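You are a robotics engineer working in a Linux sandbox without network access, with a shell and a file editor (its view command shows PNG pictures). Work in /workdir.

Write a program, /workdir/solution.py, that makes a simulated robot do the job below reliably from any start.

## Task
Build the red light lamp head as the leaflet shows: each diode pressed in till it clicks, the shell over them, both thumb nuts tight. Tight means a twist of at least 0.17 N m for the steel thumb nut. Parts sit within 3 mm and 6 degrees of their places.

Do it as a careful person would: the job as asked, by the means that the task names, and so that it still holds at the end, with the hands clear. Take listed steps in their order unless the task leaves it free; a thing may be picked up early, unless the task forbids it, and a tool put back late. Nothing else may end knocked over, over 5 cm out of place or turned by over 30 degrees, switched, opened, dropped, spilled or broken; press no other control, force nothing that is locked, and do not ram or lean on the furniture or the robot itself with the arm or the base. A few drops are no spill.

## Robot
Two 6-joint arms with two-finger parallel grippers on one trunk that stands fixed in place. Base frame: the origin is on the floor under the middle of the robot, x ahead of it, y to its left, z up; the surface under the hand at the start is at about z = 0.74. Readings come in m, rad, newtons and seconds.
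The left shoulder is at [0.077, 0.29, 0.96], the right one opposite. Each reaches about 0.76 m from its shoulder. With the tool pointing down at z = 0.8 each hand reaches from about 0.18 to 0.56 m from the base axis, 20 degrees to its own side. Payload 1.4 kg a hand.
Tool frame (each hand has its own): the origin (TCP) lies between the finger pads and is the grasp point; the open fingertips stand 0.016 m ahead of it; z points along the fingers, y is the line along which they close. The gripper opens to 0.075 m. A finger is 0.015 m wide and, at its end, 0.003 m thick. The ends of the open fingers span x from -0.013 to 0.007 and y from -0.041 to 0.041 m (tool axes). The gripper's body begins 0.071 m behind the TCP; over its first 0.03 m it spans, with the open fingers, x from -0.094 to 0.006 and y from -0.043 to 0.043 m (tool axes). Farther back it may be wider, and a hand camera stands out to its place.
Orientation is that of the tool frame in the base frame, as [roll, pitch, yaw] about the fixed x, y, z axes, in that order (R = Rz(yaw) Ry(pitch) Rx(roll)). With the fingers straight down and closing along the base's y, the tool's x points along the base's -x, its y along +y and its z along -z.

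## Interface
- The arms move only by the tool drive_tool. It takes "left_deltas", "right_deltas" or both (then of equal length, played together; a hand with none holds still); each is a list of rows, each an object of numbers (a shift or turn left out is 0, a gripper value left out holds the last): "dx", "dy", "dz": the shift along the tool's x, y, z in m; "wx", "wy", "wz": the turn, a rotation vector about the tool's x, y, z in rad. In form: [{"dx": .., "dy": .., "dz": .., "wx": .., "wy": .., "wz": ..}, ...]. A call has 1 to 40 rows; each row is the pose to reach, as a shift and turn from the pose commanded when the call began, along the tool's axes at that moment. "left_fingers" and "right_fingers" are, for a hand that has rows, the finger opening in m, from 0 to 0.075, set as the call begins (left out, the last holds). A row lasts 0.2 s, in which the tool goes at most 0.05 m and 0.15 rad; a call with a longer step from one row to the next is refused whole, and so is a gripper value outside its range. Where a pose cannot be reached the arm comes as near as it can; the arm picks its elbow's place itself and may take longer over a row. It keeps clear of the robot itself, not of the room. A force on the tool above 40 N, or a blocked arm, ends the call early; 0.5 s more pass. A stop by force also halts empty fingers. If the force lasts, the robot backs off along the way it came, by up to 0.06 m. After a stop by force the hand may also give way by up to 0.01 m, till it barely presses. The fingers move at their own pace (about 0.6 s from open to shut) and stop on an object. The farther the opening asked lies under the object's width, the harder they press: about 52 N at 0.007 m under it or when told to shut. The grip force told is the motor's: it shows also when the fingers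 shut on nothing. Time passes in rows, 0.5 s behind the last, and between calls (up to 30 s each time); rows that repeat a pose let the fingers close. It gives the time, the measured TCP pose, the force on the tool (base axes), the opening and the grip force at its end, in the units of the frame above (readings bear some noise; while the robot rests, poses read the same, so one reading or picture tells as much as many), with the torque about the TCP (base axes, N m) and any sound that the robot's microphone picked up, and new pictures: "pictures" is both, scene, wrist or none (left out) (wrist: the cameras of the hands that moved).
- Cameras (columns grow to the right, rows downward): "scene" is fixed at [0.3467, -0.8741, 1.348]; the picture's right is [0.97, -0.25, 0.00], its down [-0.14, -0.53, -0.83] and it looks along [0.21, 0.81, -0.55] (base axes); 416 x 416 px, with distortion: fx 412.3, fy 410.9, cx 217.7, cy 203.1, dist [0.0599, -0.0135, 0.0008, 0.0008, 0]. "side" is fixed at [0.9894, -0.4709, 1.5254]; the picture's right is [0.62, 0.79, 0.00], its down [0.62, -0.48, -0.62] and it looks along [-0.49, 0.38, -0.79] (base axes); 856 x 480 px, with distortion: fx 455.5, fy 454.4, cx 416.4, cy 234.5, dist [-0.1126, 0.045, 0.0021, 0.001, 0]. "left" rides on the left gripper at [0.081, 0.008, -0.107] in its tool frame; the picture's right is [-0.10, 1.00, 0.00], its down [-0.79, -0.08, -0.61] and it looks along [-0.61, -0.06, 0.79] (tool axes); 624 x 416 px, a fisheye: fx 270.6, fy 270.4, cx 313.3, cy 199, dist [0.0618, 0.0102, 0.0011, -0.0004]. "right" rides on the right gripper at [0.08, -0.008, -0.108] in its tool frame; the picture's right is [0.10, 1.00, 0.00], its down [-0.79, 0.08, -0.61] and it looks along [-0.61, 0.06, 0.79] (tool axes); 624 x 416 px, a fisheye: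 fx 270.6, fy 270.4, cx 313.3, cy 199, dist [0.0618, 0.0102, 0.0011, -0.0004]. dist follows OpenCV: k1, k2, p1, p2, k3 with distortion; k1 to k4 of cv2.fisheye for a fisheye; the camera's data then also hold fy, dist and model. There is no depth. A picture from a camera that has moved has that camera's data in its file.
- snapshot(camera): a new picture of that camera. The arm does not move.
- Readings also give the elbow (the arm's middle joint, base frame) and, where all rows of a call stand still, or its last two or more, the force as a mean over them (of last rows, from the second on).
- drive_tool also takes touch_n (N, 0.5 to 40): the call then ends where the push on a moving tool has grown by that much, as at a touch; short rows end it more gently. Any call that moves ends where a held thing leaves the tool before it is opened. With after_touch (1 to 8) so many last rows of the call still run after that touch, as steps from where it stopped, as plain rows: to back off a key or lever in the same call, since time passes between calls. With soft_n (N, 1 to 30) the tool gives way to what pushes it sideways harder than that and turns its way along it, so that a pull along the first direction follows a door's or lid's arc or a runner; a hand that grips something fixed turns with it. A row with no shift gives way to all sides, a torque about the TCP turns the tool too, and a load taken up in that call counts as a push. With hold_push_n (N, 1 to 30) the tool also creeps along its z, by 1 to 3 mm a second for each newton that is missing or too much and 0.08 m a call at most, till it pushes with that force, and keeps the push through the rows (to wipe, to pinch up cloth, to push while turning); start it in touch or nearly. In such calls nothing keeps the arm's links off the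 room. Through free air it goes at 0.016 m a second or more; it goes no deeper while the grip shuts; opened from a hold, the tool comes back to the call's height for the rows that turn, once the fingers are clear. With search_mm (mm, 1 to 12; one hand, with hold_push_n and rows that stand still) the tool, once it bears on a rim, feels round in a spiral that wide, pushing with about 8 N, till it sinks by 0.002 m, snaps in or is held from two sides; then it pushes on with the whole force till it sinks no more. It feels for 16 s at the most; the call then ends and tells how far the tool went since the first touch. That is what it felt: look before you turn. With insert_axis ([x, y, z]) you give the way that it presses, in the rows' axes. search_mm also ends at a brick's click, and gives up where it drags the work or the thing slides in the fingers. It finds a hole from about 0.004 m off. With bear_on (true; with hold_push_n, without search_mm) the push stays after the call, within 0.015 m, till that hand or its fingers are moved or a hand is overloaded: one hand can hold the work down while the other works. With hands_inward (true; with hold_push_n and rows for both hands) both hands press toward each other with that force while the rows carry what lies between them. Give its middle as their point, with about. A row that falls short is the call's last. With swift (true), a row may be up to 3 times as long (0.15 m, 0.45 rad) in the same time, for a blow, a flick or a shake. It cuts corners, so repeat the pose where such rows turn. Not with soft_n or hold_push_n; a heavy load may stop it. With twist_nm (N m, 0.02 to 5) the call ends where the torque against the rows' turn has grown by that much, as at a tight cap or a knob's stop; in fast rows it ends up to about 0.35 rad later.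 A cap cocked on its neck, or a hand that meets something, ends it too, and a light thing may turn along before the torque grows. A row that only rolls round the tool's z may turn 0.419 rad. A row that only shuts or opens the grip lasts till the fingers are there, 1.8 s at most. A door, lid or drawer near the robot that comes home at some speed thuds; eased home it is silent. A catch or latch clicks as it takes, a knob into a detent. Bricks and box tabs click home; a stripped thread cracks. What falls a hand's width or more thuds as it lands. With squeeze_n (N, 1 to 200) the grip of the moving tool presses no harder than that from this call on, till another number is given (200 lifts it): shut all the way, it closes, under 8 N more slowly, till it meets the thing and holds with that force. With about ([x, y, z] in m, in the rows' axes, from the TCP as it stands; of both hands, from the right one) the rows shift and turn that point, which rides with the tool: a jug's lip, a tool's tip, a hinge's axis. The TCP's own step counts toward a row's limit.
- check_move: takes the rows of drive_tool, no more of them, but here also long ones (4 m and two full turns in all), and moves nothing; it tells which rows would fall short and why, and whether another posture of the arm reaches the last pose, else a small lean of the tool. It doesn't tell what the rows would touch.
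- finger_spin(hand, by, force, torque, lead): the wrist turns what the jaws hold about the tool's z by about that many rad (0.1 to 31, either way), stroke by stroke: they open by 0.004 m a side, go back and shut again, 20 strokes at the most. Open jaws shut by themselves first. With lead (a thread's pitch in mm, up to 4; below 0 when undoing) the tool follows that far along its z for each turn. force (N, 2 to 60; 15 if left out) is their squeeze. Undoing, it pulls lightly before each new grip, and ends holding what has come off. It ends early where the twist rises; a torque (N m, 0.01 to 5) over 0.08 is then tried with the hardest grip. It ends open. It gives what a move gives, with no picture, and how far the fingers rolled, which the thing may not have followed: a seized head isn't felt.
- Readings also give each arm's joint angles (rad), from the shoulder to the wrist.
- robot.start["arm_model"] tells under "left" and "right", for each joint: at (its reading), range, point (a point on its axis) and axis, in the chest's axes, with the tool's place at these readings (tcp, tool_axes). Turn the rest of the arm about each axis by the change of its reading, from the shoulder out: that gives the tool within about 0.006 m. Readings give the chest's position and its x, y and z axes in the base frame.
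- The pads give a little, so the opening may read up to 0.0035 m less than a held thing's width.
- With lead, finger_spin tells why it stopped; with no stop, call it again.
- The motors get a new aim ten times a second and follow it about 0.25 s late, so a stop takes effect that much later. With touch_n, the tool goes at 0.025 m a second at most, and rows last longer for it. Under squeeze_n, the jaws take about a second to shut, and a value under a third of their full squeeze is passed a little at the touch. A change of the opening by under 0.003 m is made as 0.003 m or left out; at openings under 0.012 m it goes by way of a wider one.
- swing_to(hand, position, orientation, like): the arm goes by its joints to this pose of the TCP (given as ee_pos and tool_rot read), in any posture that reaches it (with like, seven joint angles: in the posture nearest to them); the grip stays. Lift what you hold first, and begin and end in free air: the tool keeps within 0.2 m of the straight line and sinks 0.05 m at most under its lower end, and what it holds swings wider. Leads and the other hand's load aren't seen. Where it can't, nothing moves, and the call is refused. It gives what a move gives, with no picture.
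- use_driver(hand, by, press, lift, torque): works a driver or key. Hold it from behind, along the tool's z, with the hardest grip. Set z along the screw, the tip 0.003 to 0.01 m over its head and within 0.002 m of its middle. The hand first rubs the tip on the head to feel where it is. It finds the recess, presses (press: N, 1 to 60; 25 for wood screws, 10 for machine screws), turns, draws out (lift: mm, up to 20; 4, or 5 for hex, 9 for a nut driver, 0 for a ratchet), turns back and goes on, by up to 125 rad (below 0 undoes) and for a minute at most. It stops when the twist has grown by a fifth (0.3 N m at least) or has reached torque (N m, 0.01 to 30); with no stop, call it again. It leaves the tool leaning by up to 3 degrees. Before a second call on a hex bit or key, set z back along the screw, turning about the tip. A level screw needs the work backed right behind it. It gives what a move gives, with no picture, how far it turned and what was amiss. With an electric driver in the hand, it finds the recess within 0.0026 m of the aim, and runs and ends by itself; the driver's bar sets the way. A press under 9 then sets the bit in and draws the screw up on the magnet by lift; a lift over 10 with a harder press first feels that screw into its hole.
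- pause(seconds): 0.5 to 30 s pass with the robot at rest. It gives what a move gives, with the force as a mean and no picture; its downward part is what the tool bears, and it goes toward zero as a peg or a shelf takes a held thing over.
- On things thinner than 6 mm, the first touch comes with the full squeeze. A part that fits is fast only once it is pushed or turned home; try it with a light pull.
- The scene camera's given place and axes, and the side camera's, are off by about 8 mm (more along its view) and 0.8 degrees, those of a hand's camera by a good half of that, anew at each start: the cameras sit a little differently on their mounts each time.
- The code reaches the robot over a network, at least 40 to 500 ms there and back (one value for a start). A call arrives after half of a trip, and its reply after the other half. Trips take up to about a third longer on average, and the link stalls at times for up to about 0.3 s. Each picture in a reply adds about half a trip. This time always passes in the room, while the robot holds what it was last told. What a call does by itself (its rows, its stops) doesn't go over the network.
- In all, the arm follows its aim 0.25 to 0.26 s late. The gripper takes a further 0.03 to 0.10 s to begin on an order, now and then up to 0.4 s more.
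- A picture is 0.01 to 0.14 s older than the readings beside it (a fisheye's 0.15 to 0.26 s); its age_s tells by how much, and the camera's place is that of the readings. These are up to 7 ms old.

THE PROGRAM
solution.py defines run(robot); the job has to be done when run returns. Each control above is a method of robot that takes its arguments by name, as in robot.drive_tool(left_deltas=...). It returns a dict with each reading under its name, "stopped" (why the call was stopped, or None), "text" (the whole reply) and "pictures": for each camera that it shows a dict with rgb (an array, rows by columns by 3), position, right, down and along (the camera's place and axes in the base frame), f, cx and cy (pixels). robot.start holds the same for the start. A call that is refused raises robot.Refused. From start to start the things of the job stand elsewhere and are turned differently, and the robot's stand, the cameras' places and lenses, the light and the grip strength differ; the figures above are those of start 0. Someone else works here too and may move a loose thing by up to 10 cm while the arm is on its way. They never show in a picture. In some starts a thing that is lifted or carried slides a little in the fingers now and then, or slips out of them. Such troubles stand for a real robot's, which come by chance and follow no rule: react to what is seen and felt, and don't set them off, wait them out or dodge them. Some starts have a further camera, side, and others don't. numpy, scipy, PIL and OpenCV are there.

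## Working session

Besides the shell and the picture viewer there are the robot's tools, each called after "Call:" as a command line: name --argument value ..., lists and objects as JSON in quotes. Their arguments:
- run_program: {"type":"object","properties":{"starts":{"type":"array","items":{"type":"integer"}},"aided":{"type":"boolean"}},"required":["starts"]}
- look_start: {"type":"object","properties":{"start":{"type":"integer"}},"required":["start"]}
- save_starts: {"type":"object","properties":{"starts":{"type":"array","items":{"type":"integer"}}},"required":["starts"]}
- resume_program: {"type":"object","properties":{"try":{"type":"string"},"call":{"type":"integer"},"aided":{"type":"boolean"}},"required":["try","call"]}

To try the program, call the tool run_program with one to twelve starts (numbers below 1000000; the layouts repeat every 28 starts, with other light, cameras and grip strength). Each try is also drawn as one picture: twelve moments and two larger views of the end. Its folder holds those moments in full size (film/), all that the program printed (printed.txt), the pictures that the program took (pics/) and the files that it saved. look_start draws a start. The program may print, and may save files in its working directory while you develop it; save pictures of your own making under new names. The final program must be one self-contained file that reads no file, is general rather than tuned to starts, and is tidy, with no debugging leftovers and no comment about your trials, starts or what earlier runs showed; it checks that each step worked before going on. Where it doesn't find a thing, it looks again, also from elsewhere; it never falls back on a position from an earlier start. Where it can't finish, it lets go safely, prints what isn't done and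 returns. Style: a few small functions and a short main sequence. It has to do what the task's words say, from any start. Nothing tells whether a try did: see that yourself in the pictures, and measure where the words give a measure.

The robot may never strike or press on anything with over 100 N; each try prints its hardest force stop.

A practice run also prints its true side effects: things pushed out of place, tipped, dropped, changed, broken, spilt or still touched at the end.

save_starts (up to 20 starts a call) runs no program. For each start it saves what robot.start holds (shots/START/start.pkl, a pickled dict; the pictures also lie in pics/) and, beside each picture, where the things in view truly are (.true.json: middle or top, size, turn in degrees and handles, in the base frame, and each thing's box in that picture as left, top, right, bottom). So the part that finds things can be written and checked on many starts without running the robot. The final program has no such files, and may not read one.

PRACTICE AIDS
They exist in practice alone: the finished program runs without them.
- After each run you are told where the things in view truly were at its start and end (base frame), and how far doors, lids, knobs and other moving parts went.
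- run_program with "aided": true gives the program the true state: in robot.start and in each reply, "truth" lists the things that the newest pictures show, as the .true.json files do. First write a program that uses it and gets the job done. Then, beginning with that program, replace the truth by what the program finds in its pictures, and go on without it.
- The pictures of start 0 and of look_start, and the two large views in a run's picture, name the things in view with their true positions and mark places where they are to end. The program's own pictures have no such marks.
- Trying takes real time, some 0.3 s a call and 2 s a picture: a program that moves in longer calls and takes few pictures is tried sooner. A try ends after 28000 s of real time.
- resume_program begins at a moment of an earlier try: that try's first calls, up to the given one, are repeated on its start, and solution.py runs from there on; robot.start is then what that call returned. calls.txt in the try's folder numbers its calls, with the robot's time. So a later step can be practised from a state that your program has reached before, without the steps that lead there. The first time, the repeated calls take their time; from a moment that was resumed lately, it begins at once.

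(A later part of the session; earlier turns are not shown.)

```bash
cd /workdir/dev && cat handle.py shell.py diodes.py
```

```text
from calib import *
from partsv import *

# ---------------------------------------------------------------- taking and setting down

def holds(arm):
    """Whether the fingers still close on the held thing; if not, the hand counts as empty."""
    if arm.held and abs(arm.opening + 0.0012 - arm.held.width) > 0.003:
        say('   LOST', arm.held.kind, arm.opening)  #dbg
        arm.held = None
    return bool(arm.held)


def let_go(arm, opening):
    arm.grip(opening)
    arm.held = None
    arm.rise(0.035)


def take(arm, thing, opening, squeeze, sighted):
    """Takes a thing by its planned grasp, and tells whether it came along; sighted gives its pose anew from a last picture."""
    arm.travel(shifted(thing.T @ inv(thing.grasp), UP * 0.028), fingers=opening)
    seen = sighted(arm.look())
    if seen is None:
        say('   not there')  #dbg
        return False
    goal = seen @ inv(thing.grasp)
    arm.move(shifted(goal, UP * 0.018))
    arm.settle(shifted(goal, UP * 0.018), 0.001, 3)
    if not arm.move(goal, pace=0.004, touch_n=5)['stopped']:
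        arm.settle(goal, tries=3)
    say('   take: seen shift', (seen - thing.T)[:3, 3] * 1e3, 'miss', untwist(inv(goal) @ arm.T) * [1e3, 1e3, 1e3, 57, 57, 57], 'F', arm.force)  #dbg
    if arm.T[2, 3] - goal[2, 3] < 0.003:
        arm.held, thing.grasp = thing, pose((inv(arm.T) @ seen)[:3, 3] * [1, 0, 1], thing.grasp[:3, :3])
        arm.grip(0, squeeze_n=squeeze)
    if not holds(arm):
        let_go(arm, opening)
        return False
    arm.things.remove(thing)
    arm.rise(0.03)
    return holds(arm)


def lower(arm, goal):
    """Lowers the held thing till it rests; tells whether the hand got down to the goal."""
    arm.move(shifted(goal, UP * 0.006), pace=0.005, touch_n=6)
    for touch, above in ((2, 0.0035), (5, 0.008)):
        arm.move(shifted(goal, UP * -0.008), pace=0.0015, touch_n=touch)
        say('   down: miss', untwist(inv(goal) @ arm.T) * [1e3, 1e3, 1e3, 57, 57, 57], 'dz %.1f' % ((arm.T - goal)[2, 3] * 1e3), 'F', arm.force)  #dbg
        if arm.T[2, 3] - goal[2, 3] < above:
            return True
    return False


def set_down(arm, find_goal):
    """Sets the held thing down, with the hand at the pose that find_goal gives; tells whether it was still held."""
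    thing = arm.held
    for tries_left in (2, 1, 0):
        goal = find_goal(arm)
        arm.travel(shifted(goal, UP * 0.02))
        if not holds(arm):
            return False
        if lower(arm, goal) or not tries_left:
            break
        say('   blocked')  #dbg
        arm.things.append(Thing('obstacle', on_table(*(goal @ thing.grasp)[:2, 3])))
        arm.rise(0.03)
    thing.T = arm.T @ thing.grasp
    arm.things.append(thing)
    let_go(arm, thing.width + 0.016)
    return True


# ---------------------------------------------------------------- step 2: look round, and draw the sink near to both hands

def nearer_arm(arm, p, favour):
    """Of the calibrated arms the one that stands nearer to a point; this one wins unless it is farther by the favour."""
    return min(arm, arm.other, key=lambda a: norm((p - a.chain.base)[:2]) - favour * (a is arm) + (not a.model.sightings))


def resight_sink(view, sink):
    """Brings the sink's place up to date, and gives its pose just as this view shows it, or None."""
    empty = [k for k in range(len(SOCKETS)) if k not in sink.filled]
    found = empty and track_sink(view, sink.T, empty, (0.01, 0.01, 0.002, 0.004, 0.004, 0.05), 0)
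    match, T = (1, found[0]) if found else track(view, sink.parts, sink.T)
    sink.match = match  #dbg
    if match > 0.48:
        sink.T = on_table(*T[:2, 3], yaw_of(T))
        return pose(T[:3, 3], sink.T[:3, :3])


def search_sink(view, sink, reach):
    """Like resight_sink, for a sink that may have moved by so much."""
    seen, known = resight_sink(view, sink), sink.T
    if seen is None:
        feature, z = (white, BOARD_TOP + 2 * SHELL_HALF) if sink.covered else (green, BOARD_TOP)
        sink.T = nearer_twin(find_rectangle([view], feature, BOARD_HALF, z, sink.at[:2], (reach, reach))[1], known)
        seen = resight_sink(view, sink)
        sink.T = known if seen is None else sink.T
    return seen


def refind_sink(arm, sink):
    """Looks for the sink where it was and round about, till it shows."""
    views = []
    for k in range(6):
        views.append(arm.look_at(sink.at + circle(12, 0.05 + 0.02 * k, BOARD_TOP), views, 0.2 + 0.015 * k))
        if search_sink(views[-1], sink, 0.15) is not None:
            return True
        say('   sink not seen %.2f' % sink.match)  #dbg
    raise Stuck('the heat sink was lost from sight')


def survey(arm, sink, alone=False):
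    """Looks over the whole table with both hands, or over its middle with this one alone, and finds all loose things anew."""
    views, things = [], arm.things
    for hand in [arm] if alone else [arm, arm.other]:
        across = np.arange(-0.3, 0.21, 0.04) if alone else np.arange(0, 0.47, 0.04) * hand.chain.sign - 0.09
        views += hand.survey(np.stack(grid(np.arange(0.22, 0.66, 0.04), across, [TABLE + 0.01]), -1), 6, 0.25)
    if all(resight_sink(view, sink) is None for view in sorted(views, key=lambda view: norm(view.eye - sink.at))[:4]):
        refind_sink(nearer_arm(hand, sink.at, 0.1), sink)
    things[:] = [sink] + (find_tray(views, 'tray', (0.5, 0.1)) or of_kind(things, 'tray')) + (find_tray(views, 'dish', (0.5, -0.33)) or of_kind(things, 'dish'))
    things += [] if sink.covered else find_shell(views)
    things += find_nuts(views, (0.42, -0.09), (0.25, 0.48), things)
    missing = len(SOCKETS) - len(sink.filled)
    diodes = find_diodes(views, (0.42, -0.09), (0.25, 0.48), things) if missing else []
    aside = [d for d in diodes if sink.distance(d.at[None]) > 0.015]
    things += aside if len(aside) >= missing else diodes
    say('survey t=%.0f' % hand.reply['clock'], [(d.colour[0], *(d.at * 1e3).round().astype(int).tolist(), round(float(d.match), 2)) for d in of_kind(things, 'diode')])  #dbg


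def long_grasps(top, depths):
    """Poses in the hand of the sink or the shell, held across its width so deep under its top, and a cost for each."""
    side, tilt, depth, along = grid((0, np.pi), rad(np.arange(-10, 41, 5)), depths, (-0.012, -0.006, 0, 0.006, 0.012))
    R = facing(side, tilt)
    return inv(pose(np.stack([along, 0 * along, top - depth], -1) - R @ [0, 0, TIP], R)), abs(tilt) + 40 * abs(along)


def bench_cost(left, right, places):
    """A cost for how well both hands work on the sink at these places."""
    cost = 8 * norm(places[:, :2, 3] - [0.32, -0.06]) + np.sin(yaw_of(places) - rad(40)) ** 2
    for arm, points in ((left, SOCKETS[[0, 1, 6, 7]]), (right, STUDS)):
        for p in apply(places, points + UP * 0.02).swapaxes(0, 1):
            cost += 5 * np.maximum(0.45 - arm.model.room(pose(p, facing(arm.outward(p)))), 0) + 30 * np.maximum(BEAM_X + 0.085 - p[:, 0], 0)
    return cost


def free_places(things, half):
    """Places on the near part of the table for a flat thing of this half size, and a cost for what lies close by."""
    places = on_table(*grid(np.arange(0.26, 0.43, 0.02), np.arange(-0.3, 0.1, 0.02), rad(np.arange(-180, 180, 10))))
    gaps = clearance([Thing(t.kind, shifted(t.T, UP * 0.03)) for t in things], places, plane(pose(), 0.038, half, 0.014).reshape(-1, 3))
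    return places[gaps > 0.008], 3 * (1 - gaps[gaps > 0.008] / 0.03) ** 2


def laying_pose(arm, half, rating=lambda places: 0):
    """The hand's pose for laying the held sink or shell at a free place that rates well."""
    places, cost = free_places(arm.things, half)
    poses = shifted(places, -UP * arm.held.corners()[:, 2].min()) @ inv(arm.held.grasp)
    k = arm.choose(poses, cost + rating(places), lambda k: arm.rate(poses[k], hand_points(OPEN), 0.003))
    if k is None:
        raise Stuck('no free place was found for the %s' % arm.held.kind)
    return poses[k]


def draw_sink_near(left, right, sink):
    """Carries the sink to the bench, where both hands reach it from above."""
    for _ in range(6):
        refind_sink(nearer_arm(right, sink.at, 0.1), sink)
        places, cost = free_places([t for t in right.things if t is not sink], BOARD_HALF)
        cost += bench_cost(left, right, places)
        if bench_cost(left, right, sink.T[None]) < cost.min() + 0.5:
            say('bench', sink.at * 1e3, np.degrees(yaw_of(sink.T)), cost.min())  #dbg
            return
        arm = nearer_arm(right, sink.at, 0.03)
        good, (grasps, awkward) = np.argsort(cost)[:150], long_grasps(BOARD_TOP, (0.013, 0.018))
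        poses = sink.T @ inv(grasps)
        onward = lambda k: [min(cost[good] - cost.min() + arm.rate(places[good] @ inv(g), hand_points(OPEN)[::5], 0.004, [sink])) for g in grasps[k]]
        k = arm.choose(poses, awkward, lambda k: arm.rate(poses[k], hand_points(OPEN), 0.005) + onward(k))
        sink.grasp, sink.width = None if k is None else grasps[k], 2 * BOARD_HALF[1]
        if k is not None and take(arm, sink, OPEN, 35, lambda view: resight_sink(view, sink)):
            set_down(arm, lambda arm: laying_pose(arm, BOARD_HALF, lambda places: bench_cost(left, right, places)))
            sink.T = on_table(*(arm.T @ sink.grasp)[:2, 3], yaw_of(arm.T @ sink.grasp))
        arm.things += [sink] * (sink not in arm.things)
    raise Stuck('the heat sink could not be drawn near')


def prepare(robot, left, right, sink):
    """Calibrates the arms, draws the sink near and finds the parts."""
    TAG[0] = 'cal'  #dbg
    calibrate_arms((left, right), sink, lambda: spot_sink(robot, (left, right), sink))
    TAG[0] = 'sink'  #dbg
    survey(nearer_arm(right, sink.at, 0.03), sink, alone=True)
    draw_sink_near(left, right, sink)
    TAG[0] = 'recal'  #dbg
    calibrate_arms((right, left), sink, lambda: refind_sink(nearer_arm(right, sink.at, 0.1), sink))
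    TAG[0] = 'survey'  #dbg
    survey(left, sink)
from diodes import *

# ---------------------------------------------------------------- step 4: the shell

def seat_poses(sink, grasp):
    """The hand's poses at which the shell, held by this grasp, is home either way round."""
    return sink.T @ SHELL_SEAT @ pose(R=turn([0, np.pi])) @ inv(grasp)


def take_shell(arm, sink):
    """Looks closely at the loose shell and takes it across its width; tells whether it came along."""
    for shell in of_kind(arm.things, 'shell'):
        match, T = fit_shell(arm.survey(apply(shell.T, shell.corners(4)), 2, 0.2), shell.T)
        say('   shell %.2f' % match, T[:3, 3] * 1e3, T[:3, 2] * 57, np.degrees(yaw_of(T)))  #dbg
        shell.T = pose(T[:3, 3], turn(yaw_of(T))) if T[2, 2] > np.cos(rad(3)) else T
        grasps, awkward = long_grasps(SHELL_HALF, (0.006, 0.008, 0.01))
        grasps, awkward = np.r_[grasps, grasps], np.r_[awkward, awkward + 1] + 100 * np.tile(grasps[:, 2, 3], 2)
        openings, poses = np.repeat([0.072, 0.064], len(grasps) // 2), shell.T @ inv(grasps)
        further = lambda k: [arm.rate(poses[[i]], hand_points(openings[i]), 0.003, [shell])[0]
                             + arm.rate(seat_poses(sink, grasps[i]), BODY, 0.02).min() for i in k]
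        k = arm.choose(poses, awkward, further) if match > 0.45 else None

        def sighted(view):
            match, T = track(view, PARTS['shell'], shell.T)
            say('   shell last look %.2f' % match)  #dbg
            return T if match > 0.45 else None

        if k is not None:
            say('   plan', grasps[k][:3, 3] * 1e3, 'tilt %.0f' % np.degrees(np.arcsin(-poses[k][2, 0])), openings[k], arm.cost)  #dbg
            shell.grasp, shell.width = grasps[k], 2 * BOARD_HALF[1]
            return take(arm, shell, openings[k], 30, sighted)
    return False


def aim_shell(arm, sink):
    """Holds the shell beside the sink and sees both in one picture; gives the hand's pose for putting it home, or None."""
    shell, homes = arm.held, seat_poses(sink, arm.held.grasp)
    way, side = (a.astype(int) for a in grid((0, 1), (-1, 1)))
    poses = shifted(homes[way], UP * 0.04 + np.outer(side, sink.T[:3, 1]) * 0.09)
    points = np.r_[BODY, apply(shell.grasp, shell.corners(4))]
    k = arm.choose(poses, 0 * way, lambda k: arm.rate(poses[k], points, 0.015) + arm.rate(homes[way[k]], BODY, 0.02))
    if k is None:
        return None
    arm.travel(poses[k])
    view = arm.look()
    match, T = fit_shell([view], arm.T @ shell.grasp)
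    say('   in hand %.2f' % match, untwist(inv(arm.T @ shell.grasp) @ T) * [1e3, 1e3, 1e3, 57, 57, 57])  #dbg
    shell.grasp = inv(arm.T) @ T if match > 0.45 else shell.grasp
    view.free *= cv2.fillPoly(np.ones_like(view.free), [outline(view, apply(T, shell.corners(4) * 1.05), 80)[1].astype(np.int32)], 0)
    S = search_sink(view, sink, 0.12)
    say('   sink beside %.2f' % sink.match)  #dbg
    return None if S is None else shifted(seat_poses(sink, shell.grasp)[way[k]], S[:3, 3] - sink.at)


def lower_shell(arm, home):
    """Feels the held shell onto the studs and over the diodes, and lets go if it went all the way."""
    arm.move(shifted(home, UP * 0.04), pace=0.01)
    arm.move(shifted(home, UP * 0.031), pace=0.004)
    arm.settle(shifted(home, UP * 0.031), 0.0005)
    check_shell(arm)  #dbg
    down = (-UP @ arm.T[:3, :3]).tolist()
    for _ in range(2):
        if holds(arm) and arm.T[2, 3] - home[2, 3] > 0.003:
            arm.push(10, search_mm=4, insert_axis=down)
            say('   lowered', (arm.T - home)[:3, 3] * 1e3, arm.force)  #dbg
    if holds(arm) and arm.T[2, 3] - home[2, 3] < 0.003:
        arm.push(1.5)
        let_go(arm, 0.07)
        return True
    arm.rise(home[2, 3] + 0.045 - arm.T[2, 3])
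    return False


def shell_is_home(arm, sink):
    """Whether the shell shows level on the board, with the diodes in its holes."""
    seat = sink.T @ SHELL_SEAT
    match, T = fit_shell(arm.survey(apply(seat, SOCKETS * [1.5, 1.5, 0]), 2, 0.17), seat, 'lamp')
    say('   home? %.2f' % match, untwist(inv(seat) @ T) * [1e3, 1e3, 1e3, 57, 57, 57])  #dbg
    return match > 0.5 and abs(T[2, 3] - seat[2, 3]) < 0.003 and T[2, 2] > np.cos(rad(2.5))


def fit_the_shell(left, right, sink):
    TAG[0] = 'shell'  #dbg
    for attempt in range(6):
        if attempt:
            survey(left, sink)
        draw_sink_near(left, right, sink)
        for _ in range(4 * take_shell(right, sink)):
            home = aim_shell(right, sink)
            if home is None or not holds(right) or lower_shell(right, home) or not holds(right):
                break
        if holds(right):
            set_down(right, lambda arm: laying_pose(arm, BOARD_HALF + [0, 0.014]))
        elif not of_kind(right.things, 'shell') and shell_is_home(right, sink):
            sink.add_shell()
            say('DONE shell', 'real %.0f' % (time.time() - T0))  #dbg
            return
    raise Stuck('the shell could not be put over the diodes')
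from small import *

# ---------------------------------------------------------------- step 3: the diodes

# The leaflet's pattern: the sockets of each colour, in the order in which they are filled.
PATTERN = {'red': (0, 3, 4, 7), 'black': (1, 2, 5, 6)}


def work_heading(arm, sink, socket):
    """The heading in which the upright hand best reaches a socket between the seated diodes."""
    turns = rad(np.arange(0, 360, 15))
    poses = pose(apply(sink.T, SEATS[socket]) + UP * 0.015, facing(yaw_of(sink.T) + turns))
    cost = 0.5 * abs(np.cos(turns)) + 4 * np.maximum(0.6 - arm.model.room(poses), 0)
    k = arm.choose(poses, cost, lambda k: arm.rate(poses[k], BODY, 0.02) + arm.rate(poses[k], finger_points(0.024), 0.003, of_kind(arm.things, 'diode')))
    if k is None:
        raise Stuck('the hand cannot reach a socket where the heat sink stands')
    return yaw_of(sink.T) + turns[k]


def press_home(arm, sink, socket, colour):
    """Presses with the shut fingertips on a diode that has not clicked, if it shows in its socket; tells whether it is home."""
    views, clicks = arm.survey(apply(sink.T, SEATS[socket]) + circle(5, 0.012), 2, 0.15), arm.clicks
    search_sink(views[-1], sink, 0.12)
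    seat = apply(sink.T, SEATS[socket])
    match, T = fit_diode(views, seat + UP * HEAD_MIDDLE, colour, True)
    say('   no click: match %.2f' % match, (T[:3, 3] - seat) * 1e3, T[:3, 2] * 57, truth_of('sink', 'diode', seat))  #dbg
    if match < 0.45 or norm(T[:2, 3] - seat[:2]) > 0.004 or T[2, 2] < 0.9:
        return False
    arm.grip(0)
    for _ in range(3):
        home = hover(arm, sink, SEATS[socket] + UP * HALF_LENGTH, work_heading(arm, sink, socket))
        if home is None:
            refind_sink(arm, sink)
            arm.grip(0)
            continue
        arm.push(30)
        above = arm.T[2, 3] - home[2, 3]
        say('   poked', (arm.T - home)[:3, 3] * 1e3, 'F', arm.force)  #dbg
        arm.push(1.5)
        arm.rise(0.03)
        if arm.clicks > clicks or above < 0:
            return True
    raise Stuck('a %s diode did not click' % colour)


def press_in(arm, sink, socket):
    """Presses the upright diode in the hand into a socket; tells whether it went in."""
    colour, clicks = arm.held.colour, arm.clicks
    home = hover(arm, sink, SEATS[socket], work_heading(arm, sink, socket))
    if home is None:
        return False
    arm.push(28, search_mm=4)
    say('   pressed', (arm.T - home)[:3, 3] * 1e3, 'F', arm.force)  #dbg
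    on_rim = arm.T[2, 3] - home[2, 3] > 0.004
    if arm.clicks == clicks:
        arm.push(30)
        say('   pressed again', (arm.T - home)[:3, 3] * 1e3, 'F', arm.force)  #dbg
    arm.push(1.5)
    if arm.clicks == clicks and on_rim:
        arm.rise(0.03)
        return False
    let_go(arm, 0.024)
    return arm.clicks > clicks or press_home(arm, sink, socket, colour)


def fit_diodes(left, right, sink):
    for colour, sockets in PATTERN.items():
        for socket in sockets:
            TAG[0] = 'd%d' % socket  #dbg
            fit_part(left, right, sink, 'diode', colour, lambda arm: press_in(arm, sink, socket))
            sink.add_diode(socket, colour)
            say('DONE', socket, 'real %.0f' % (time.time() - T0))  #dbg
```

```bash
cd /workdir/runs && grep -h "^nut [0-9-]" 039*/notes.txt | awk '{printf "%.1f\n",$2}' | sort | uniq -c; grep -n "tipped nut" 039*/notes.txt | cut -c1-140 | head -120
```

```text
      2 0.1
      3 0.2
      3 0.3
      7 0.4
      1 0.5
      2 0.6
     15 0.8
     54 0.9
     70 1.0
039_start17/notes.txt:175:tipped nut 0.066 0.05 [ 318.  -298.5  752.3] [ 7.1 -7.1  0. ] 6
039_start17/notes.txt:185:tipped nut 0.081 0.44 [ 323.6 -239.1  752.3] [-2.6 -9.7  0. ] 2
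039_start17/notes.txt:202:tipped nut 0.041 0.60 [ 284.3 -126.2  750.6] [-7.1 -0.9  6.9] 1
039_start17/notes.txt:259:tipped nut 0.064 0.10 [ 318.5 -303.5  752.3] [-5.   8.7  0. ] 4
039_start17/notes.txt:262:tipped nut 0.065 0.60 [ 319.  -301.   752.3] [ 5.  -8.7  0. ] 2
039_start17/notes.txt:269:tipped nut 0.019 0.60 [ 267.1 -128.4  750.6] [5.7 4.4 6.9] 1
039_start18/notes.txt:181:tipped nut 0.056 0.17 [ 376.5 -180.5  752.3] [ 0. 10.  0.] 6
039_start18/notes.txt:185:tipped nut 0.069 0.58 [ 375.5 -179.   752.3] [ 0. 10.  0.] 2
039_start18/notes.txt:261:tipped nut 0.061 0.30 [ 365.7 -179.3  752.3] [-2.6 -9.7  0. ] 2
039_start20/notes.txt:164:tipped nut 0.052 0.30 [ 344.7 -239.   752.3] [-3.8 -9.2  0. ] 2
039_start20/notes.txt:284:tipped nut 0.041 0.04 [ 318.5 -259.5  752.3] [1.3 9.9 0. ] 3
039_start20/notes.txt:288:tipped nut 0.048 0.00 [173.5  -8.  752.3] [10.  0.  0.] 1
039_start21/notes.txt:196:tipped nut 0.061 0.31 [360.6 -82.5 752.3] [ 8.7 -5.   0. ] 2
039_start21/notes.txt:197:tipped nut 0.017 0.60 [ 286.6 -102.5  750.6] [6.2 3.6 6.9] 1
039_start21/notes.txt:198:tipped nut 0.015 0.43 [311.6 -63.5 750.6] [-0.9 -7.1  6.9] 1
039_start21/notes.txt:199:tipped nut 0.012 0.30 [322.6 -43.5 750.6] [-2.8 -6.6  6.9] 2
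039_start21/notes.txt:264:tipped nut 0.089 0.18 [ 337.4 -216.3  752.3] [-3.8 -9.2  0. ] 2
039_start22/notes.txt:203:tipped nut 0.046 0.17 [ 383.  -181.   752.3] [2.6 9.7 0. ] 5
039_start22/notes.txt:207:tipped nut 0.067 0.27 [ 382.6 -176.7  752.3] [-2.6 -9.7  0. ] 2
039_start22/notes.txt:213:tipped nut 0.062 0.30 [ 324.1 -218.2  752.3] [-1.3 -9.9  0. ] 2
039_start22/notes.txt:214:tipped nut 0.069 0.21 [ 382.1 -179.2  752.3] [1.3 9.9 0. ] 2
039_start22/notes.txt:277:tipped nut 0.063 0.30 [ 383.  -179.5  752.3] [3.8 9.2 0. ] 2
039_start25/notes.txt:184:tipped nut 0.067 0.21 [ 377.  -239.   752.3] [5.  8.7 0. ] 3
039_start25/notes.txt:188:tipped nut 0.063 0.00 [ 375.1 -237.6  752.3] [6.1 7.9 0. ] 2
039_start25/notes.txt:194:tipped nut 0.070 0.43 [ 338.7 -180.   752.3] [-3.8 -9.2  0. ] 2
039_start25/notes.txt:195:tipped nut 0.095 0.00 [ 378.2 -233.5  752.3] [-3.8 -9.2  0. ] 1
039_start25/notes.txt:196:tipped nut 0.020 0.21 [ 306.7 -139.5  750.6] [-6.6 -2.8  6.9] 2
039_start25/notes.txt:203:tipped nut 0.059 0.00 [ 374.8 -238.7  752.3] [5.  8.7 0. ] 2
039_start25/notes.txt:258:tipped nut 0.064 0.27 [ 379.  -241.   752.3] [6.1 7.9 0. ] 2
039_start26/notes.txt:149:tipped nut 0.033 0.60 [ 272.8 -124.6  752.3] [5.  8.7 0. ] 1
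039_start26/notes.txt:183:tipped nut 0.047 0.12 [ 379.  -102.   752.3] [ 7.1 -7.1  0. ] 6
039_start26/notes.txt:225:tipped nut 0.042 0.30 [ 342.1 -219.6  752.3] [-2.6 -9.7  0. ] 2
039_start26/notes.txt:301:tipped nut 0.085 0.30 [457.5 397.1 752.3] [-1.3  9.9  0. ] 2
039_start27/notes.txt:218:tipped nut 0.065 0.13 [ 358.5 -219.5  752.3] [2.6 9.7 0. ] 5
039_start27/notes.txt:223:tipped nut 0.066 0.58 [ 357.3 -218.6  752.3] [2.6 9.7 0. ] 2
039_start27/notes.txt:231:tipped nut 0.072 0.60 [ 358.4 -220.6  752.3] [1.3 9.9 0. ] 1
039_start27/notes.txt:232:tipped nut 0.076 0.30 [ 299.9 -281.1  752.3] [-5.   8.7  0. ] 2
039_start27/notes.txt:240:tipped nut 0.079 0.46 [ 357.2 -218.   752.3] [3.8 9.2 0. ] 1
039_start27/notes.txt:319:tipped nut 0.067 0.58 [ 357.5 -218.5  752.3] [2.6 9.7 0. ] 2
039_start44/notes.txt:193:tipped nut 0.072 0.09 [ 321.  -297.5  752.3] [5.  8.7 0. ] 4
039_start44/notes.txt:203:tipped nut 0.068 0.37 [ 342.6 -197.6  752.3] [-2.6 -9.7  0. ] 2
039_start44/notes.txt:204:tipped nut -0.003 0.44 [ 292.1 -144.1  750.6] [5.1 5.1 6.9] 1
039_start44/notes.txt:270:tipped nut 0.068 0.30 [ 321.  -297.5  752.3] [3.8 9.2 0. ] 2
039_start44/notes.txt:277:tipped nut 0.025 0.60 [ 277.5 -142.4  750.6] [-6.2 -3.6  6.9] 1
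039_start56/notes.txt:151:tipped nut 0.065 0.39 [ 286.1 -136.2  750.6] [-7.1 -0.9  6.9] 1
039_start56/notes.txt:173:tipped nut 0.044 0.00 [ 299.2 -199.1  750.6] [-0.9 -7.1  6.9] 1
039_start56/notes.txt:186:tipped nut 0.078 0.09 [ 361.5 -241.   752.3] [5.  8.7 0. ] 4
039_start56/notes.txt:187:tipped nut 0.099 0.00 [ 176.5 -533.5  750.6] [-7.1  0.9  6.9] 1
039_start56/notes.txt:188:tipped nut 0.041 0.03 [ 176.5 -473.   750.6] [-7.1 -0.9  6.9] 2
039_start56/notes.txt:193:tipped nut 0.080 0.30 [ 361.4 -241.9  752.3] [5.  8.7 0. ] 2
039_start56/notes.txt:200:tipped nut 0.084 0.00 [ 363.9 -234.7  752.3] [-5.  -8.7  0. ] 2
039_start56/notes.txt:201:tipped nut 0.081 0.30 [ 360.9 -181.2  752.3] [-2.6 -9.7  0. ] 2
039_start56/notes.txt:209:tipped nut 0.108 0.00 [ 362.4 -241.1  752.3] [5.  8.7 0. ] 1
039_start56/notes.txt:263:tipped nut 0.068 0.30 [ 360.  -237.5  752.3] [3.8 9.2 0. ] 2
039_start56/notes.txt:271:tipped nut 0.040 0.60 [ 278.7 -128.2  752.3] [2.6 9.7 0. ] 1
```

```bash
cd /workdir/runs && grep -h "dropped\|first turn" 03[4-9]*/notes.txt | tr -s ' ' | cut -c1-80 | paste - - | cut -c1-140; cat ../dev/xlog.py
```

```text
 dropped [-1.4 -0.6 -1.3] [-0.1 1. 3.4]	 first turn 3.3 [-2.8 1.3 -2.4] [-0.3 0.5 7.6] [-10. -22. 1.]
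 dropped [-0.6 -0.2 -4.4] [-0.9 -0.7 6. ]	 first turn 4.0 [-2. 0.9 -4.5] [ 1. -0.6 5.8] [ 1. -27. -1.]
 dropped [ 1.8 -2.1 -1.4] [ 0.2 0. -0.3]	 first turn 3.2 [ 1. -0.8 -3.1] [0.7 0.8 8. ] [-19. 7. 5.]
 dropped [-4.7 2.6 -1.2] [-1.3 -1.5 1.3]	 first turn 4.0 [-4.5 2.1 -2.4] [ 3.1 -1.3 6.1] [-11. 14. -1.]
 dropped [-1. 0.9 -5. ] [0.3 1.7 7.8]	 first turn 3.9 [-1.4 2.1 -5.1] [ 3.2 -4. 9.3] [-8. -2. 2.]
 dropped [-3.7 0.9 -1.3] [-1.4 -1.5 2.1]	 first turn 4.0 [-4.5 2. -2.4] [ 1.1 -1.8 9.2] [ 6. -23. -1.]
 dropped [-1.5 1.1 -4.9] [ 0.5 -2.1 6.7]	 first turn 4.0 [-2.2 1.8 -4.9] [-0.1 -4.7 4.3] [ 10. -37. 0.]
 dropped [-2.3 0.2 -4.2] [ 0.4 -2.5 7.4]	 first turn 4.0 [-2.8 1. -3.7] [3.4 0. 5.5] [-14. 2. 2.]
 dropped [-1.6 0. -1.4] [0.9 1. 2.7]	 first turn 3.2 [-2.3 -0.3 -2.3] [ 1.2 -1.5 6.8] [ 0. -10. 8.]
 dropped [0.2 0.3 6.1] [-0.2 -0.4 6.9]	 dropped [-3.2 -0.5 -1.5] [0.2 0.1 2.2]
 first turn 4.0 [-3.8 0.1 -2.4] [ 0.6 -2.1 5.4] [ 4. -13. 4.]	 dropped [-2.4 1.7 -1.1] [0.2 1. 3.6]
 first turn 3.2 [-2.8 0.7 -1.7] [ 2.4 -1.8 6.7] [-13. 10. 4.]	 dropped [ 0.1 1.5 -3.3] [ 0.1 -2.2 7.6]
 first turn 1.8 [-1.3 2.7 -3.5] [ 1.8 -1.6 7.6] [-3. 1. 1.]	 dropped [-0.5 0. 7.6] [0.1 2.1 6.9]
 dropped [-1.2 -0.3 -3.9] [ 0. -0.5 6.1]	 first turn 4.0 [-2.7 1.2 -4.1] [ 1.2 -3.1 4.4] [17. 5. 5.]
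 dropped [-1.6 1.8 -0.7] [2.1 2.2 3.5]	 first turn 3.3 [-2.3 2.3 -1.8] [ 1. -0.2 5.5] [-10. 5. 4.]
 dropped [-1.3 -1.1 -1.2] [0.1 1.2 2.5]	 first turn 3.1 [-2.7 0.7 -2. ] [ 0.2 -0.7 6.4] [ 3. -26. 2.]
 dropped [-1.5 0.1 -3.9] [0.5 0.6 7.5]	 first turn 1.9 [-2.5 1.2 -4.1] [1. 0.3 6.4] [-1. -6. 4.]
 dropped [-1.2 0.9 -2.7] [ 0.7 -0.5 6. ]	 first turn 3.4 [-2.2 1.7 -3.3] [ 1.5 -4.6 6.8] [ 10. -25. 5.]
 dropped [-1.6 1.1 -3.1] [ 1.3 -0.6 7. ]	 first turn 4.0 [-3. 2.4 -3.3] [ 2.2 -2.2 6.6] [ 11. -18. 2.]
 dropped [-1.6 -0.2 -3.4] [-0.8 -0.4 6.6]	 first turn 1.4 [-2.6 0.9 -3.4] [2.9 1.3 7.9] [-2. 23. 3.]
 dropped [-0.1 -0.5 -4.5] [-0.2 0.4 9. ]	 first turn 3.2 [-1.3 0. -4.3] [ 0.1 -3.3 5.8] [ 10. -23. -1.]
 dropped [-2.7 -0.3 -1.4] [0.7 1.7 2.3]	 first turn 3.4 [-3.9 0.5 -2.5] [ 1.9 -3.4 9.8] [ 4. 19. 0.]
 dropped [ 0.8 -0.2 7.9] [-0.9 1.7 8.8]	 dropped [ 0.4 -0.4 7.8] [-0.8 0.8 7.7]
 dropped [-2. 0. 0.1] [0.1 1.6 3.2]	 first turn 4.0 [-3.8 0.7 -1.3] [1.2 0. 8. ] [ -8. -23. 5.]
 dropped [-1.1 -1.5 -1.2] [0.6 1.1 2.5]	 first turn 3.1 [-2.2 0.3 -2. ] [ 0.2 -0.2 7.8] [-6. 3. 6.]
 dropped [ 0.2 0.6 -3.4] [0.1 0.6 7.7]	 first turn 4.0 [-2.4 2.9 -3.7] [ 1.1 -3.5 3.4] [ 18. -15. 3.]
 dropped [-1.6 0.9 -4. ] [ 0. -2.6 4.9]	 first turn 4.0 [-1.4 1.4 -3.5] [ 3.1 -0.9 5.9] [-8. -9. 7.]
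 dropped [-1.8 0.7 -1.4] [-0.8 0.6 3.2]	 first turn 3.4 [-2.5 0.2 -2. ] [3.4 0.2 4.2] [-13. 12. 5.]
 dropped [-1.5 1.2 -4.1] [-0.6 1. 7.5]	 first turn 4.0 [-3.1 2.4 -4.4] [ 3.7 -1.9 6. ] [ 17. -22. 1.]
 dropped [-0.1 0.4 -4.1] [-4.3 -2.2 7.8]	 first turn 3.6 [-1.6 2. -4.6] [-0.1 -4. 7.2] [ 10. -25. 3.]
 dropped [-2. 1.1 -1.6] [-1.2 0.2 1.3]	 first turn 3.2 [-3.2 0.8 -2.3] [ 2.2 -1.7 7.5] [ 1. 16. 1.]
 dropped [-3.8 0.5 -1.7] [-0.1 -2. 1.7]	 first turn 4.0 [-5.2 1.4 -2.9] [2.5 0.1 5.6] [-13. 12. 0.]
 dropped [-2. 1.1 -3. ] [ 0.2 -0.7 6. ]	 first turn 3.3 [-2.2 2. -3. ] [ 3.2 -2.2 7. ] [-2. 8. 3.]
 dropped [-1.1 0.6 -4.3] [0.6 2.1 8.9]	 first turn 4.0 [-3.4 2.8 -4.4] [1.5 0.5 6.5] [-14. -1. 5.]
 dropped [ 0.1 1.2 -3.6] [-1.9 1. 6. ]	 first turn 3.3 [-0.9 2.4 -3.5] [ 1. -3.7 5.6] [ 1. 18. 3.]
 dropped [-3.6 2.2 -0.5] [-0.6 -0.1 1.8]	 first turn 4.0 [-4.6 3.1 -2. ] [ 1.7 -0.9 7. ] [-3. 3. 5.]
 dropped [-2.5 1.5 -2.1] [-1. -1.4 -0.1]	 first turn 3.5 [-3.5 2.5 -2.7] [1.5 0. 9. ] [-17. 15. 1.]
 dropped [-1.6 1.1 -4.8] [0. 0. 7.8]	 first turn 4.0 [-2.7 1.9 -4.9] [2.4 0.1 5.9] [-7. 2. 1.]
 dropped [ 0.9 0. -3.2] [-1.7 -1.2 8.5]	 first turn 3.2 [-0.5 0.6 -3.7] [-0.6 -4.5 9.4] [ 1. -26. 2.]
dropped [{'name': 'steel thumb nut', 'centre': [0.402, -0.239, 0.747], 'size': [	 dropped [0.9 0.2 6.7] [-1.8 -1.5 4.9]
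 dropped [-0.3 -1.9 -1.7] [-1.6 -1.2 0.3]	 first turn 3.1 [-0.9 -0.9 -2.1] [ 0.1 -0.4 3. ] [-6. 2. 1.]
 dropped [ 1.2 -1.9 0.4] [ 0.1 0.5 -0.9]	 first turn 4.0 [-0.6 -0.8 -1. ] [ 1. -0.7 6.8] [-8. 8. -2.]
 dropped [1.1 0.8 7.1] [-1.4 0.5 8.7]	 dropped [-1.9 -0.9 -0.6] [-0.8 -0.3 1.9]
 first turn 4.0 [-2.2 -0.2 -1.9] [ 1.7 -0.4 7.6] [-9. 2. 7.]	 dropped [-0.1 0.3 -3.9] [-0.7 -0.8 7.4]
 first turn 4.0 [-2.7 1.8 -4.6] [ 1.1 -2. 4.6] [ 2. -2. 5.]	 dropped [-0. -0.8 -0.4] [-0.4 0.7 0.8]
 first turn 3.3 [-0.4 -0.7 -1.1] [ 1.4 -1.9 8.5] [-4. -6. -2.]	 dropped [-1.5 1.2 -4.4] [1.6 0.1 9.3]
 first turn 4.0 [-3. 2.3 -4.5] [ 1.9 -3. 7.2] [ 21. -28. 4.]	 dropped [-1.5 0.3 -3.6] [-0.4 -0.9 7.2]
 first turn 3.0 [-1.6 -0.3 -3.2] [ 2.5 -1.9 3.4] [-5. -2. 4.]	 dropped [ 0.2 -0.9 -4.4] [-2.9 -0.7 4.4]
 first turn 3.3 [-1.8 1. -4.8] [-0.2 -4.7 8.4] [ 4. -15. 0.]	 dropped [ 0.8 -0.7 7.4] [-2.6 -0.8 6.1]
 dropped [-0.9 1.8 7.1] [ 0.8 -1.2 7.5]	 dropped [-2.9 -0.1 0. ] [1.1 1.3 4. ]
 first turn 4.0 [-4.1 0.8 -1.1] [ 0.3 -0.8 7.1] [-6. -6. 4.]	 dropped [ 1.1 -1.3 -1. ] [-1.3 0.2 -0.6]
 first turn 3.6 [-0.2 0. -2.4] [-0.2 -1. 9.2] [ -9. -20. 1.]	 dropped [ 1.2 -0.7 -3.4] [-1.9 3.2 9. ]
 first turn 4.0 [-0.3 -0.1 -4.1] [ 0.5 -0.5 7.5] [-12. -13. 2.]	 dropped [ 0.6 -0.6 -5.9] [-3.2 -0.2 5.8]
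 first turn 3.1 [ 7.1 3.9 -6.1] [ 1.4 -0.8 8.1] [-11. -3. 0.]	 dropped [-1.2 -1.5 -0.9] [-0.8 -0.1 2.2]
 first turn 3.2 [-1.5 -0.6 -1.7] [-0.1 0.4 6.1] [-6. -4. 6.]	 dropped [-0.8 0.2 -3.2] [-1.6 2. 6.9]
 first turn 4.0 [ 0.2 1.2 -3. ] [-1. -2.1 5.4] [-11. -14. 3.]	 dropped [-0.1 0.5 -0.4] [2.3 2.5 2.6]
 first turn 1.6 [-1.9 1.3 -2.1] [ 1.3 -0.1 7.6] [-4. -8. 3.]	 dropped [-1.1 -1. -0.5] [-1.1 0.9 2.1]
 first turn 3.2 [-2.1 -0.1 -1.5] [-1.4 -1.7 6. ] [ 5. -22. -6.]	 dropped [-0. -0.6 -4.7] [-3.3 -3.4 5.1]
 first turn 4.0 [-1.3 0.3 -4.8] [ 1.8 -2. 6. ] [11. -8. 3.]	 dropped [-1.5 -1.1 -1.6] [-0.9 0.1 0.1]
 first turn 3.3 [-2.6 0. -2.5] [-0.2 0.2 7.5] [-11. -8. 3.]	 dropped [ 0.9 -0.6 -3.9] [-2.9 -0.3 6.8]
 first turn 3.2 [-1. 0.5 -4.2] [ 0.1 -3.4 6.7] [ 6. 14. 2.]	 dropped [-3.6 1. -1.2] [0.1 0.5 2.2]
 first turn 4.0 [-2.6 0.4 -1.9] [ 3.9 -0.1 4.3] [-23. 27. 6.]	
import pickle, time
np.set_printoptions(precision=1, suppress=True, linewidth=200)
LOG, VIEWS, TAG, T0 = [], [], [''], time.time()


def say(*a):
    print(*a, file=open('notes.txt', 'a'))


def trace(arm, r):
    LOG.append(dict(side=arm.side, tag=TAG[0], aim=getattr(arm, 'aim', None), T=arm.T, q=arm.q, force=arm.force, opening=arm.opening, clock=r['clock'], moment=arm.moment))
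    extra = [l for l in r['text'].split('\n') if not l.startswith(('left_', 'right_', 'chest', 'clock', 'taken')) and 'joints allow' not in l]
    extra = [l for l in extra if 'as much as was asked' not in l and not l.startswith('stops so far')]
    if extra: say('   [t=%.1f %s]' % (r['clock'], TAG[0]), [l.split('; the commanded')[0] for l in extra])


def trace_view(view, r, arm):
    view.truth, view.tag, view.n, view.tool, view.q, view.side, view.opening = r.get('truth'), TAG[0], len(VIEWS), arm.T, arm.q, arm.side, arm.opening
    view.clock, view.mount = LOG[-1]['clock'], arm.model.mount()
    view.image = cv2.imencode('.png', view.rgb.astype(np.uint8))[1]
    kept = View.__new__(View)
    kept.__dict__.update(view.__dict__, rgb=None, free=None)
    VIEWS.append(kept)


def dump(**kw):
    V = [v.__dict__ for v in VIEWS]
    pickle.dump((LOG, V, kw), open('log.pkl', 'wb'))


def nearest_truth(view, name, p):
    ts = [t for t in (view.truth or []) if t['name'].endswith(name)]
    return min(ts, key=lambda t: norm(np.array(t['centre']) - p)) if ts else None


def check(view, d):
    t = nearest_truth(view, d.kind, d.at)
    say('%s t=%.0f v%d %s' % (TAG[0], view.clock, view.n, d.colour), d.at * 1e3, 'tilt %.0f az %.0f m %.2f tries %d' % (np.degrees(np.arccos(d.T[2, 2])), np.degrees(np.arctan2(d.T[1, 2], d.T[0, 2])), getattr(d, 'match', 0), d.tries), t and ('true', ((d.at - t['centre']) * 1e3).round(1).tolist(), t['tilt']) or '')


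def check_hover(arm, sink, point, goal):
    out = ['   hover miss', untwist(inv(goal) @ arm.T) * [1e3, 1e3, 1e3, 57, 57, 57]]
    if VIEWS[-1].truth:
        v = arm.look(); t, s = nearest_truth(v, arm.held.kind, arm.T[:3, 3]), nearest_truth(v, 'sink', sink.at)
        if t and s: out += ['true offset', (t['centre'] - apply(nearer_twin(on_table(*s['centre'][:2], rad(s['yaw'])), sink.T), point)) * 1e3, t['tilt']]
    say(*out)


def truth_of(a, b, p):
    return [(t['centre'], t['yaw'], t['tilt']) for t in (nearest_truth(VIEWS[-1], a, p), nearest_truth(VIEWS[-1], b, p)) if t]


def check_shell(arm):
    if VIEWS[-1].truth:
        arm.look(); say('   over', truth_of('sink', 'shell', arm.T[:3, 3]))


KEPT = {}


def keep(left, right, sink, name):
    KEPT[name] = dict(clock=max(left.reply['clock'], right.reply['clock']), sink=sink.T.tolist(), filled=list(sink.filled), covered=sink.covered,
                      things=[(t.kind, t.T.tolist(), t.colour) for t in left.things if t is not sink],
                      arms=[dict(x=a.model.x.tolist(), aim=a.aim.tolist(), q=a.q.tolist(), parked=a.parked) for a in (left, right)])
```

```bash
cd /workdir/runs && grep -n "^nut 0\.[3-7]" 039*/notes.txt | cut -c1-140; grep -h "^nut 0\.[89]" 039*/notes.txt | awk '{print $2}' | sort | uniq -c | head -12; cd ../dev; timeout 560 python3 a49.py 2>&1 | cut -c1-260
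```

```text
039_start17/notes.txt:184:nut 0.58 collar 0.13 [ 313.7 -291.9  747. ]
039_start20/notes.txt:15:nut 0.42 collar 0.13 [ 571.6 -102.4  747. ]
039_start20/notes.txt:185:nut 0.76 collar 0.01 [ 570.7 -103.4  747. ]
039_start21/notes.txt:192:nut 0.56 collar 0.18 [353.6 -76.5 747. ]
039_start21/notes.txt:195:nut 0.43 collar 0.04 [367.8 -86.4 747. ]
039_start22/notes.txt:276:nut 0.30 collar 0.10 [ 382.5 -187.3  747. ]
039_start26/notes.txt:186:nut 0.53 collar 0.04 [ 385.9 -109.5  747. ]
039_start27/notes.txt:222:nut 0.37 collar 0.08 [ 358. -209.  747.]
039_start27/notes.txt:229:nut 0.41 collar 0.17 [ 355.9 -227.2  747. ]
039_start27/notes.txt:230:nut 0.33 collar 0.06 [ 302.5 -290.2  747. ]
039_start27/notes.txt:239:nut 0.37 collar 0.10 [ 358.5 -211.8  747. ]
039_start44/notes.txt:202:nut 0.31 collar 0.07 [ 342.3 -206.5  747. ]
039_start44/notes.txt:269:nut 0.39 collar 0.08 [ 317.7 -305.7  747. ]
039_start56/notes.txt:192:nut 0.43 collar 0.15 [ 356.6 -247.7  747. ]
      1 0.80
      3 0.82
      4 0.83
      1 0.84
      5 0.85
      1 0.86
      4 0.87
      1 0.88
      5 0.89
      2 0.90
      4 0.91
      9 0.92
038_start57 1 [0] nut 0.36 collar 0.06 [ 321. -214.  747.] | tipped nut 0.077 0.30 [ 321. -221.  752.] [ 3. 10.  0.] 2
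038_start57 1 [0] tipped nut 0.063 0.30 [ 321. -221.  752.] [4. 9. 0.] 2
038_start57 1 [0] nut 0.29 collar 0.13 [ 321. -210.  747.] | tipped nut 0.054 0.60 [ 321. -220.  752.] [4. 9. 0.] 2
038_start57 1 [1, 0] nut 0.95 collar 0.09 [ 597. -415.  751.] | tipped nut 0.067 0.19 [ 323. -221.  752.] [ 3. 10.  0.] 4 | tipped nut 0.050 0.02 [ 177. -236.  752.] [10.  0.  0.] 2
038_start57 2 [-1] nut 0.90 collar 0.28 [ 300. -198.  747.]
038_start57 2 [-1] nut 0.99 collar 0.31 [ 300. -198.  747.] | tipped nut 0.064 0.00 [ 282. -143.  752.] [-9.  5.  0.] 1
038_start57 2 [-1] nut 0.95 collar 0.34 [ 300. -198.  747.]
038_start57 2 [-1, 1] nut 0.93 collar 0.25 [ 300. -198.  747.] | nut 0.93 collar 0.03 [ 596. -415.  751.]
038_start59 1 [0] tipped nut 0.070 0.30 [ 301. -260.  752.] [ 1. 10.  0.] 2
038_start59 1 [0] nut 0.29 collar 0.10 [ 369. -203.  751.] | tipped nut 0.068 0.57 [ 299. -261.  752.] [ 3. 10.  0.] 2
038_start59 1 [0] nut 0.33 collar 0.07 [ 302. -256.  747.] | tipped nut 0.057 0.43 [ 299. -262.  752.] [5. 9. 0.] 2
038_start59 1 [1, 0] nut 0.90 collar 0.03 [ 558. -290.  751.] | tipped nut 0.054 0.20 [ 300. -262.  752.] [ 3. 10.  0.] 4
038_start59 2 [-1] nut 0.95 collar 0.22 [ 300. -219.  747.]
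038_start59 2 [-1] nut 0.95 collar 0.32 [ 300. -219.  747.]
038_start59 2 [-1] nut 0.99 collar 0.22 [ 300. -220.  747.]
038_start59 2 [-1, 1] nut 0.93 collar 0.27 [ 301. -220.  747.] | nut 0.97 collar 0.04 [ 558. -289.  751.] | tipped nut 0.015 0.15 [526. 236. 751.] [6. 4. 7.] 3
038_start61 1 [0] nut 0.31 collar 0.14 [ 320. -231.  747.] | tipped nut 0.064 0.60 [ 319. -240.  752.] [ 3. 10.  0.] 2
038_start61 1 [0] nut 0.31 collar 0.14 [ 316. -249.  747.] | tipped nut 0.067 0.30 [ 319. -240.  752.] [ 3. 10.  0.] 2
038_start61 1 [0] tipped nut 0.066 0.30 [ 318. -240.  752.] [4. 9. 0.] 2
038_start61 1 [1, 0] nut 0.88 collar 0.02 [ 567. -451.  751.] | tipped nut 0.051 0.18 [ 319. -240.  752.] [4. 9. 0.] 3
038_start61 2 [-1] nut 0.93 collar 0.34 [ 301. -178.  747.] | tipped nut 0.016 0.13 [ 348. -111.  752.] [-8. -6.  0.] 2
038_start61 2 [-1] nut 0.91 collar 0.29 [ 301. -178.  747.] | tipped nut 0.003 0.28 [ 343. -103.  751.] [ 7. -3.  7.] 2
038_start61 2 [-1] nut 0.91 collar 0.36 [ 301. -177.  747.] | tipped nut 0.043 0.00 [ 345. -109.  751.] [5. 5. 7.] 2
038_start61 2 [-1] nut 0.94 collar 0.28 [ 301. -178.  747.]
034_start4 0.95/0.02 | 0.89/0.02 | => [1, 1] | 0.88/0.03 | => [1] | 0.76/-0.00 | => [1] | 0.94/0.05 | => [1]
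034_start5 0.94/0.01 | => [1] | 0.96/0.03 | => [1] | 0.96/0.01 | => [1] | 0.83/-0.08 | => [1] | 0.95/0.02 | => [1]
034_start14 0.97/0.01 | 0.96/0.01 | => [1, 1] | 0.97/0.01 | => [1] | 0.95/0.02 | => [1] | 0.92/0.02 | => [1]
034_start23 0.97/0.01 | => [1] | 0.99/0.02 | => [1] | 0.94/0.01 | => [1] | 0.96/0.01 | => [1] | 0.98/0.04 | tipped nut 0.022 0.30 [ 278. -136.  751.] [7. 0. 7.] 2 | => [1]
035_start28 0.97/0.06 | => [1] | 0.97/0.04 | => [1] | 0.84/-0.09 | => [1] | 0.96/0.03 | => [1] | 0.96/0.04 | => [1]
035_start31 0.97/0.01 | => [1] | 0.98/0.01 | => [1] | 0.95/0.01 | => [1] | 0.99/0.01 | => [1]
035_start34 0.76/0.03 | => [1] | 0.83/0.02 | => [1] | 0.84/0.01 | => [1] | 0.82/0.00 | => [1] | 0.87/0.03 | => [1]
035_start35 0.93/0.01 | 0.22/0.03 | => [1] | 0.89/0.02 | => [1] | 0.97/0.01 | => [1] | 0.98/0.03 | 0.57/0.08 | => [1, 1]
035_start36 0.91/0.02 | 0.90/-0.03 | => [1, 1] | 0.96/0.02 | => [1] | 0.95/0.01 | => [1] | 0.98/0.01 | => [1]
035_start47 0.96/0.02 | => [1] | 0.98/0.03 | => [1] | 0.96/0.02 | => [1] | 0.97/0.03 | 0.31/0.13 | => [1]
036_start37 0.98/0.01 | tipped nut 0.026 0.00 [ 377. -360.  756.] [10.  0.  0.] 2 | => [1] | 0.92/0.01 | => [1] | 0.92/0.02 | => [1] | 0.95/0.01 | => [1] | 0.92/0.01 | => [1] | 0.92/0.06 | => [1]
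036_start38 0.98/0.00 | 0.98/0.01 | => [1, 1] | 0.98/0.02 | => [1] | 0.96/0.03 | => [1] | 0.99/0.02 | => [1]
036_start39 0.95/0.02 | => [1] | 0.97/0.04 | => [1] | 0.92/-0.13 | => [1] | 0.94/0.03 | => [1]
036_start40 0.90/0.00 | => [1] | 0.95/0.01 | => [1] | 0.59/-0.03 | => [1] | 0.96/0.01 | => [1]
036_start41 0.91/0.01 | => [1] | 0.91/0.03 | => [1] | 0.57/-0.00 | => [1] | 0.97/0.01 | => [1]
036_start42 0.98/0.02 | 0.97/0.01 | => [1, 1] | 0.96/0.03 | => [1] | 0.97/0.03 | => [1] | 0.95/0.03 | => [1]
036_start43 0.97/0.01 | 0.97/0.01 | => [1, 1] | 0.99/0.01 | tipped nut 0.024 0.60 [ 276. -141.  751.] [7. 0. 7.] 1 | => [1] | 0.99/0.01 | => [1] | 0.97/0.03 | => [1]
036_start44 
036_start52 0.87/0.00 | => [1] | 0.91/0.02 | => [1] | 0.91/0.01 | => [1] | 0.93/0.02 | => [1]
036_start56 0.98/0.01 | => [1] | 0.98/0.01 | => [1] | 0.93/0.01 | tipped nut 0.056 0.00 [ 287. -146.  752.] [-10.   0.   0.] 1 | => [1]
```

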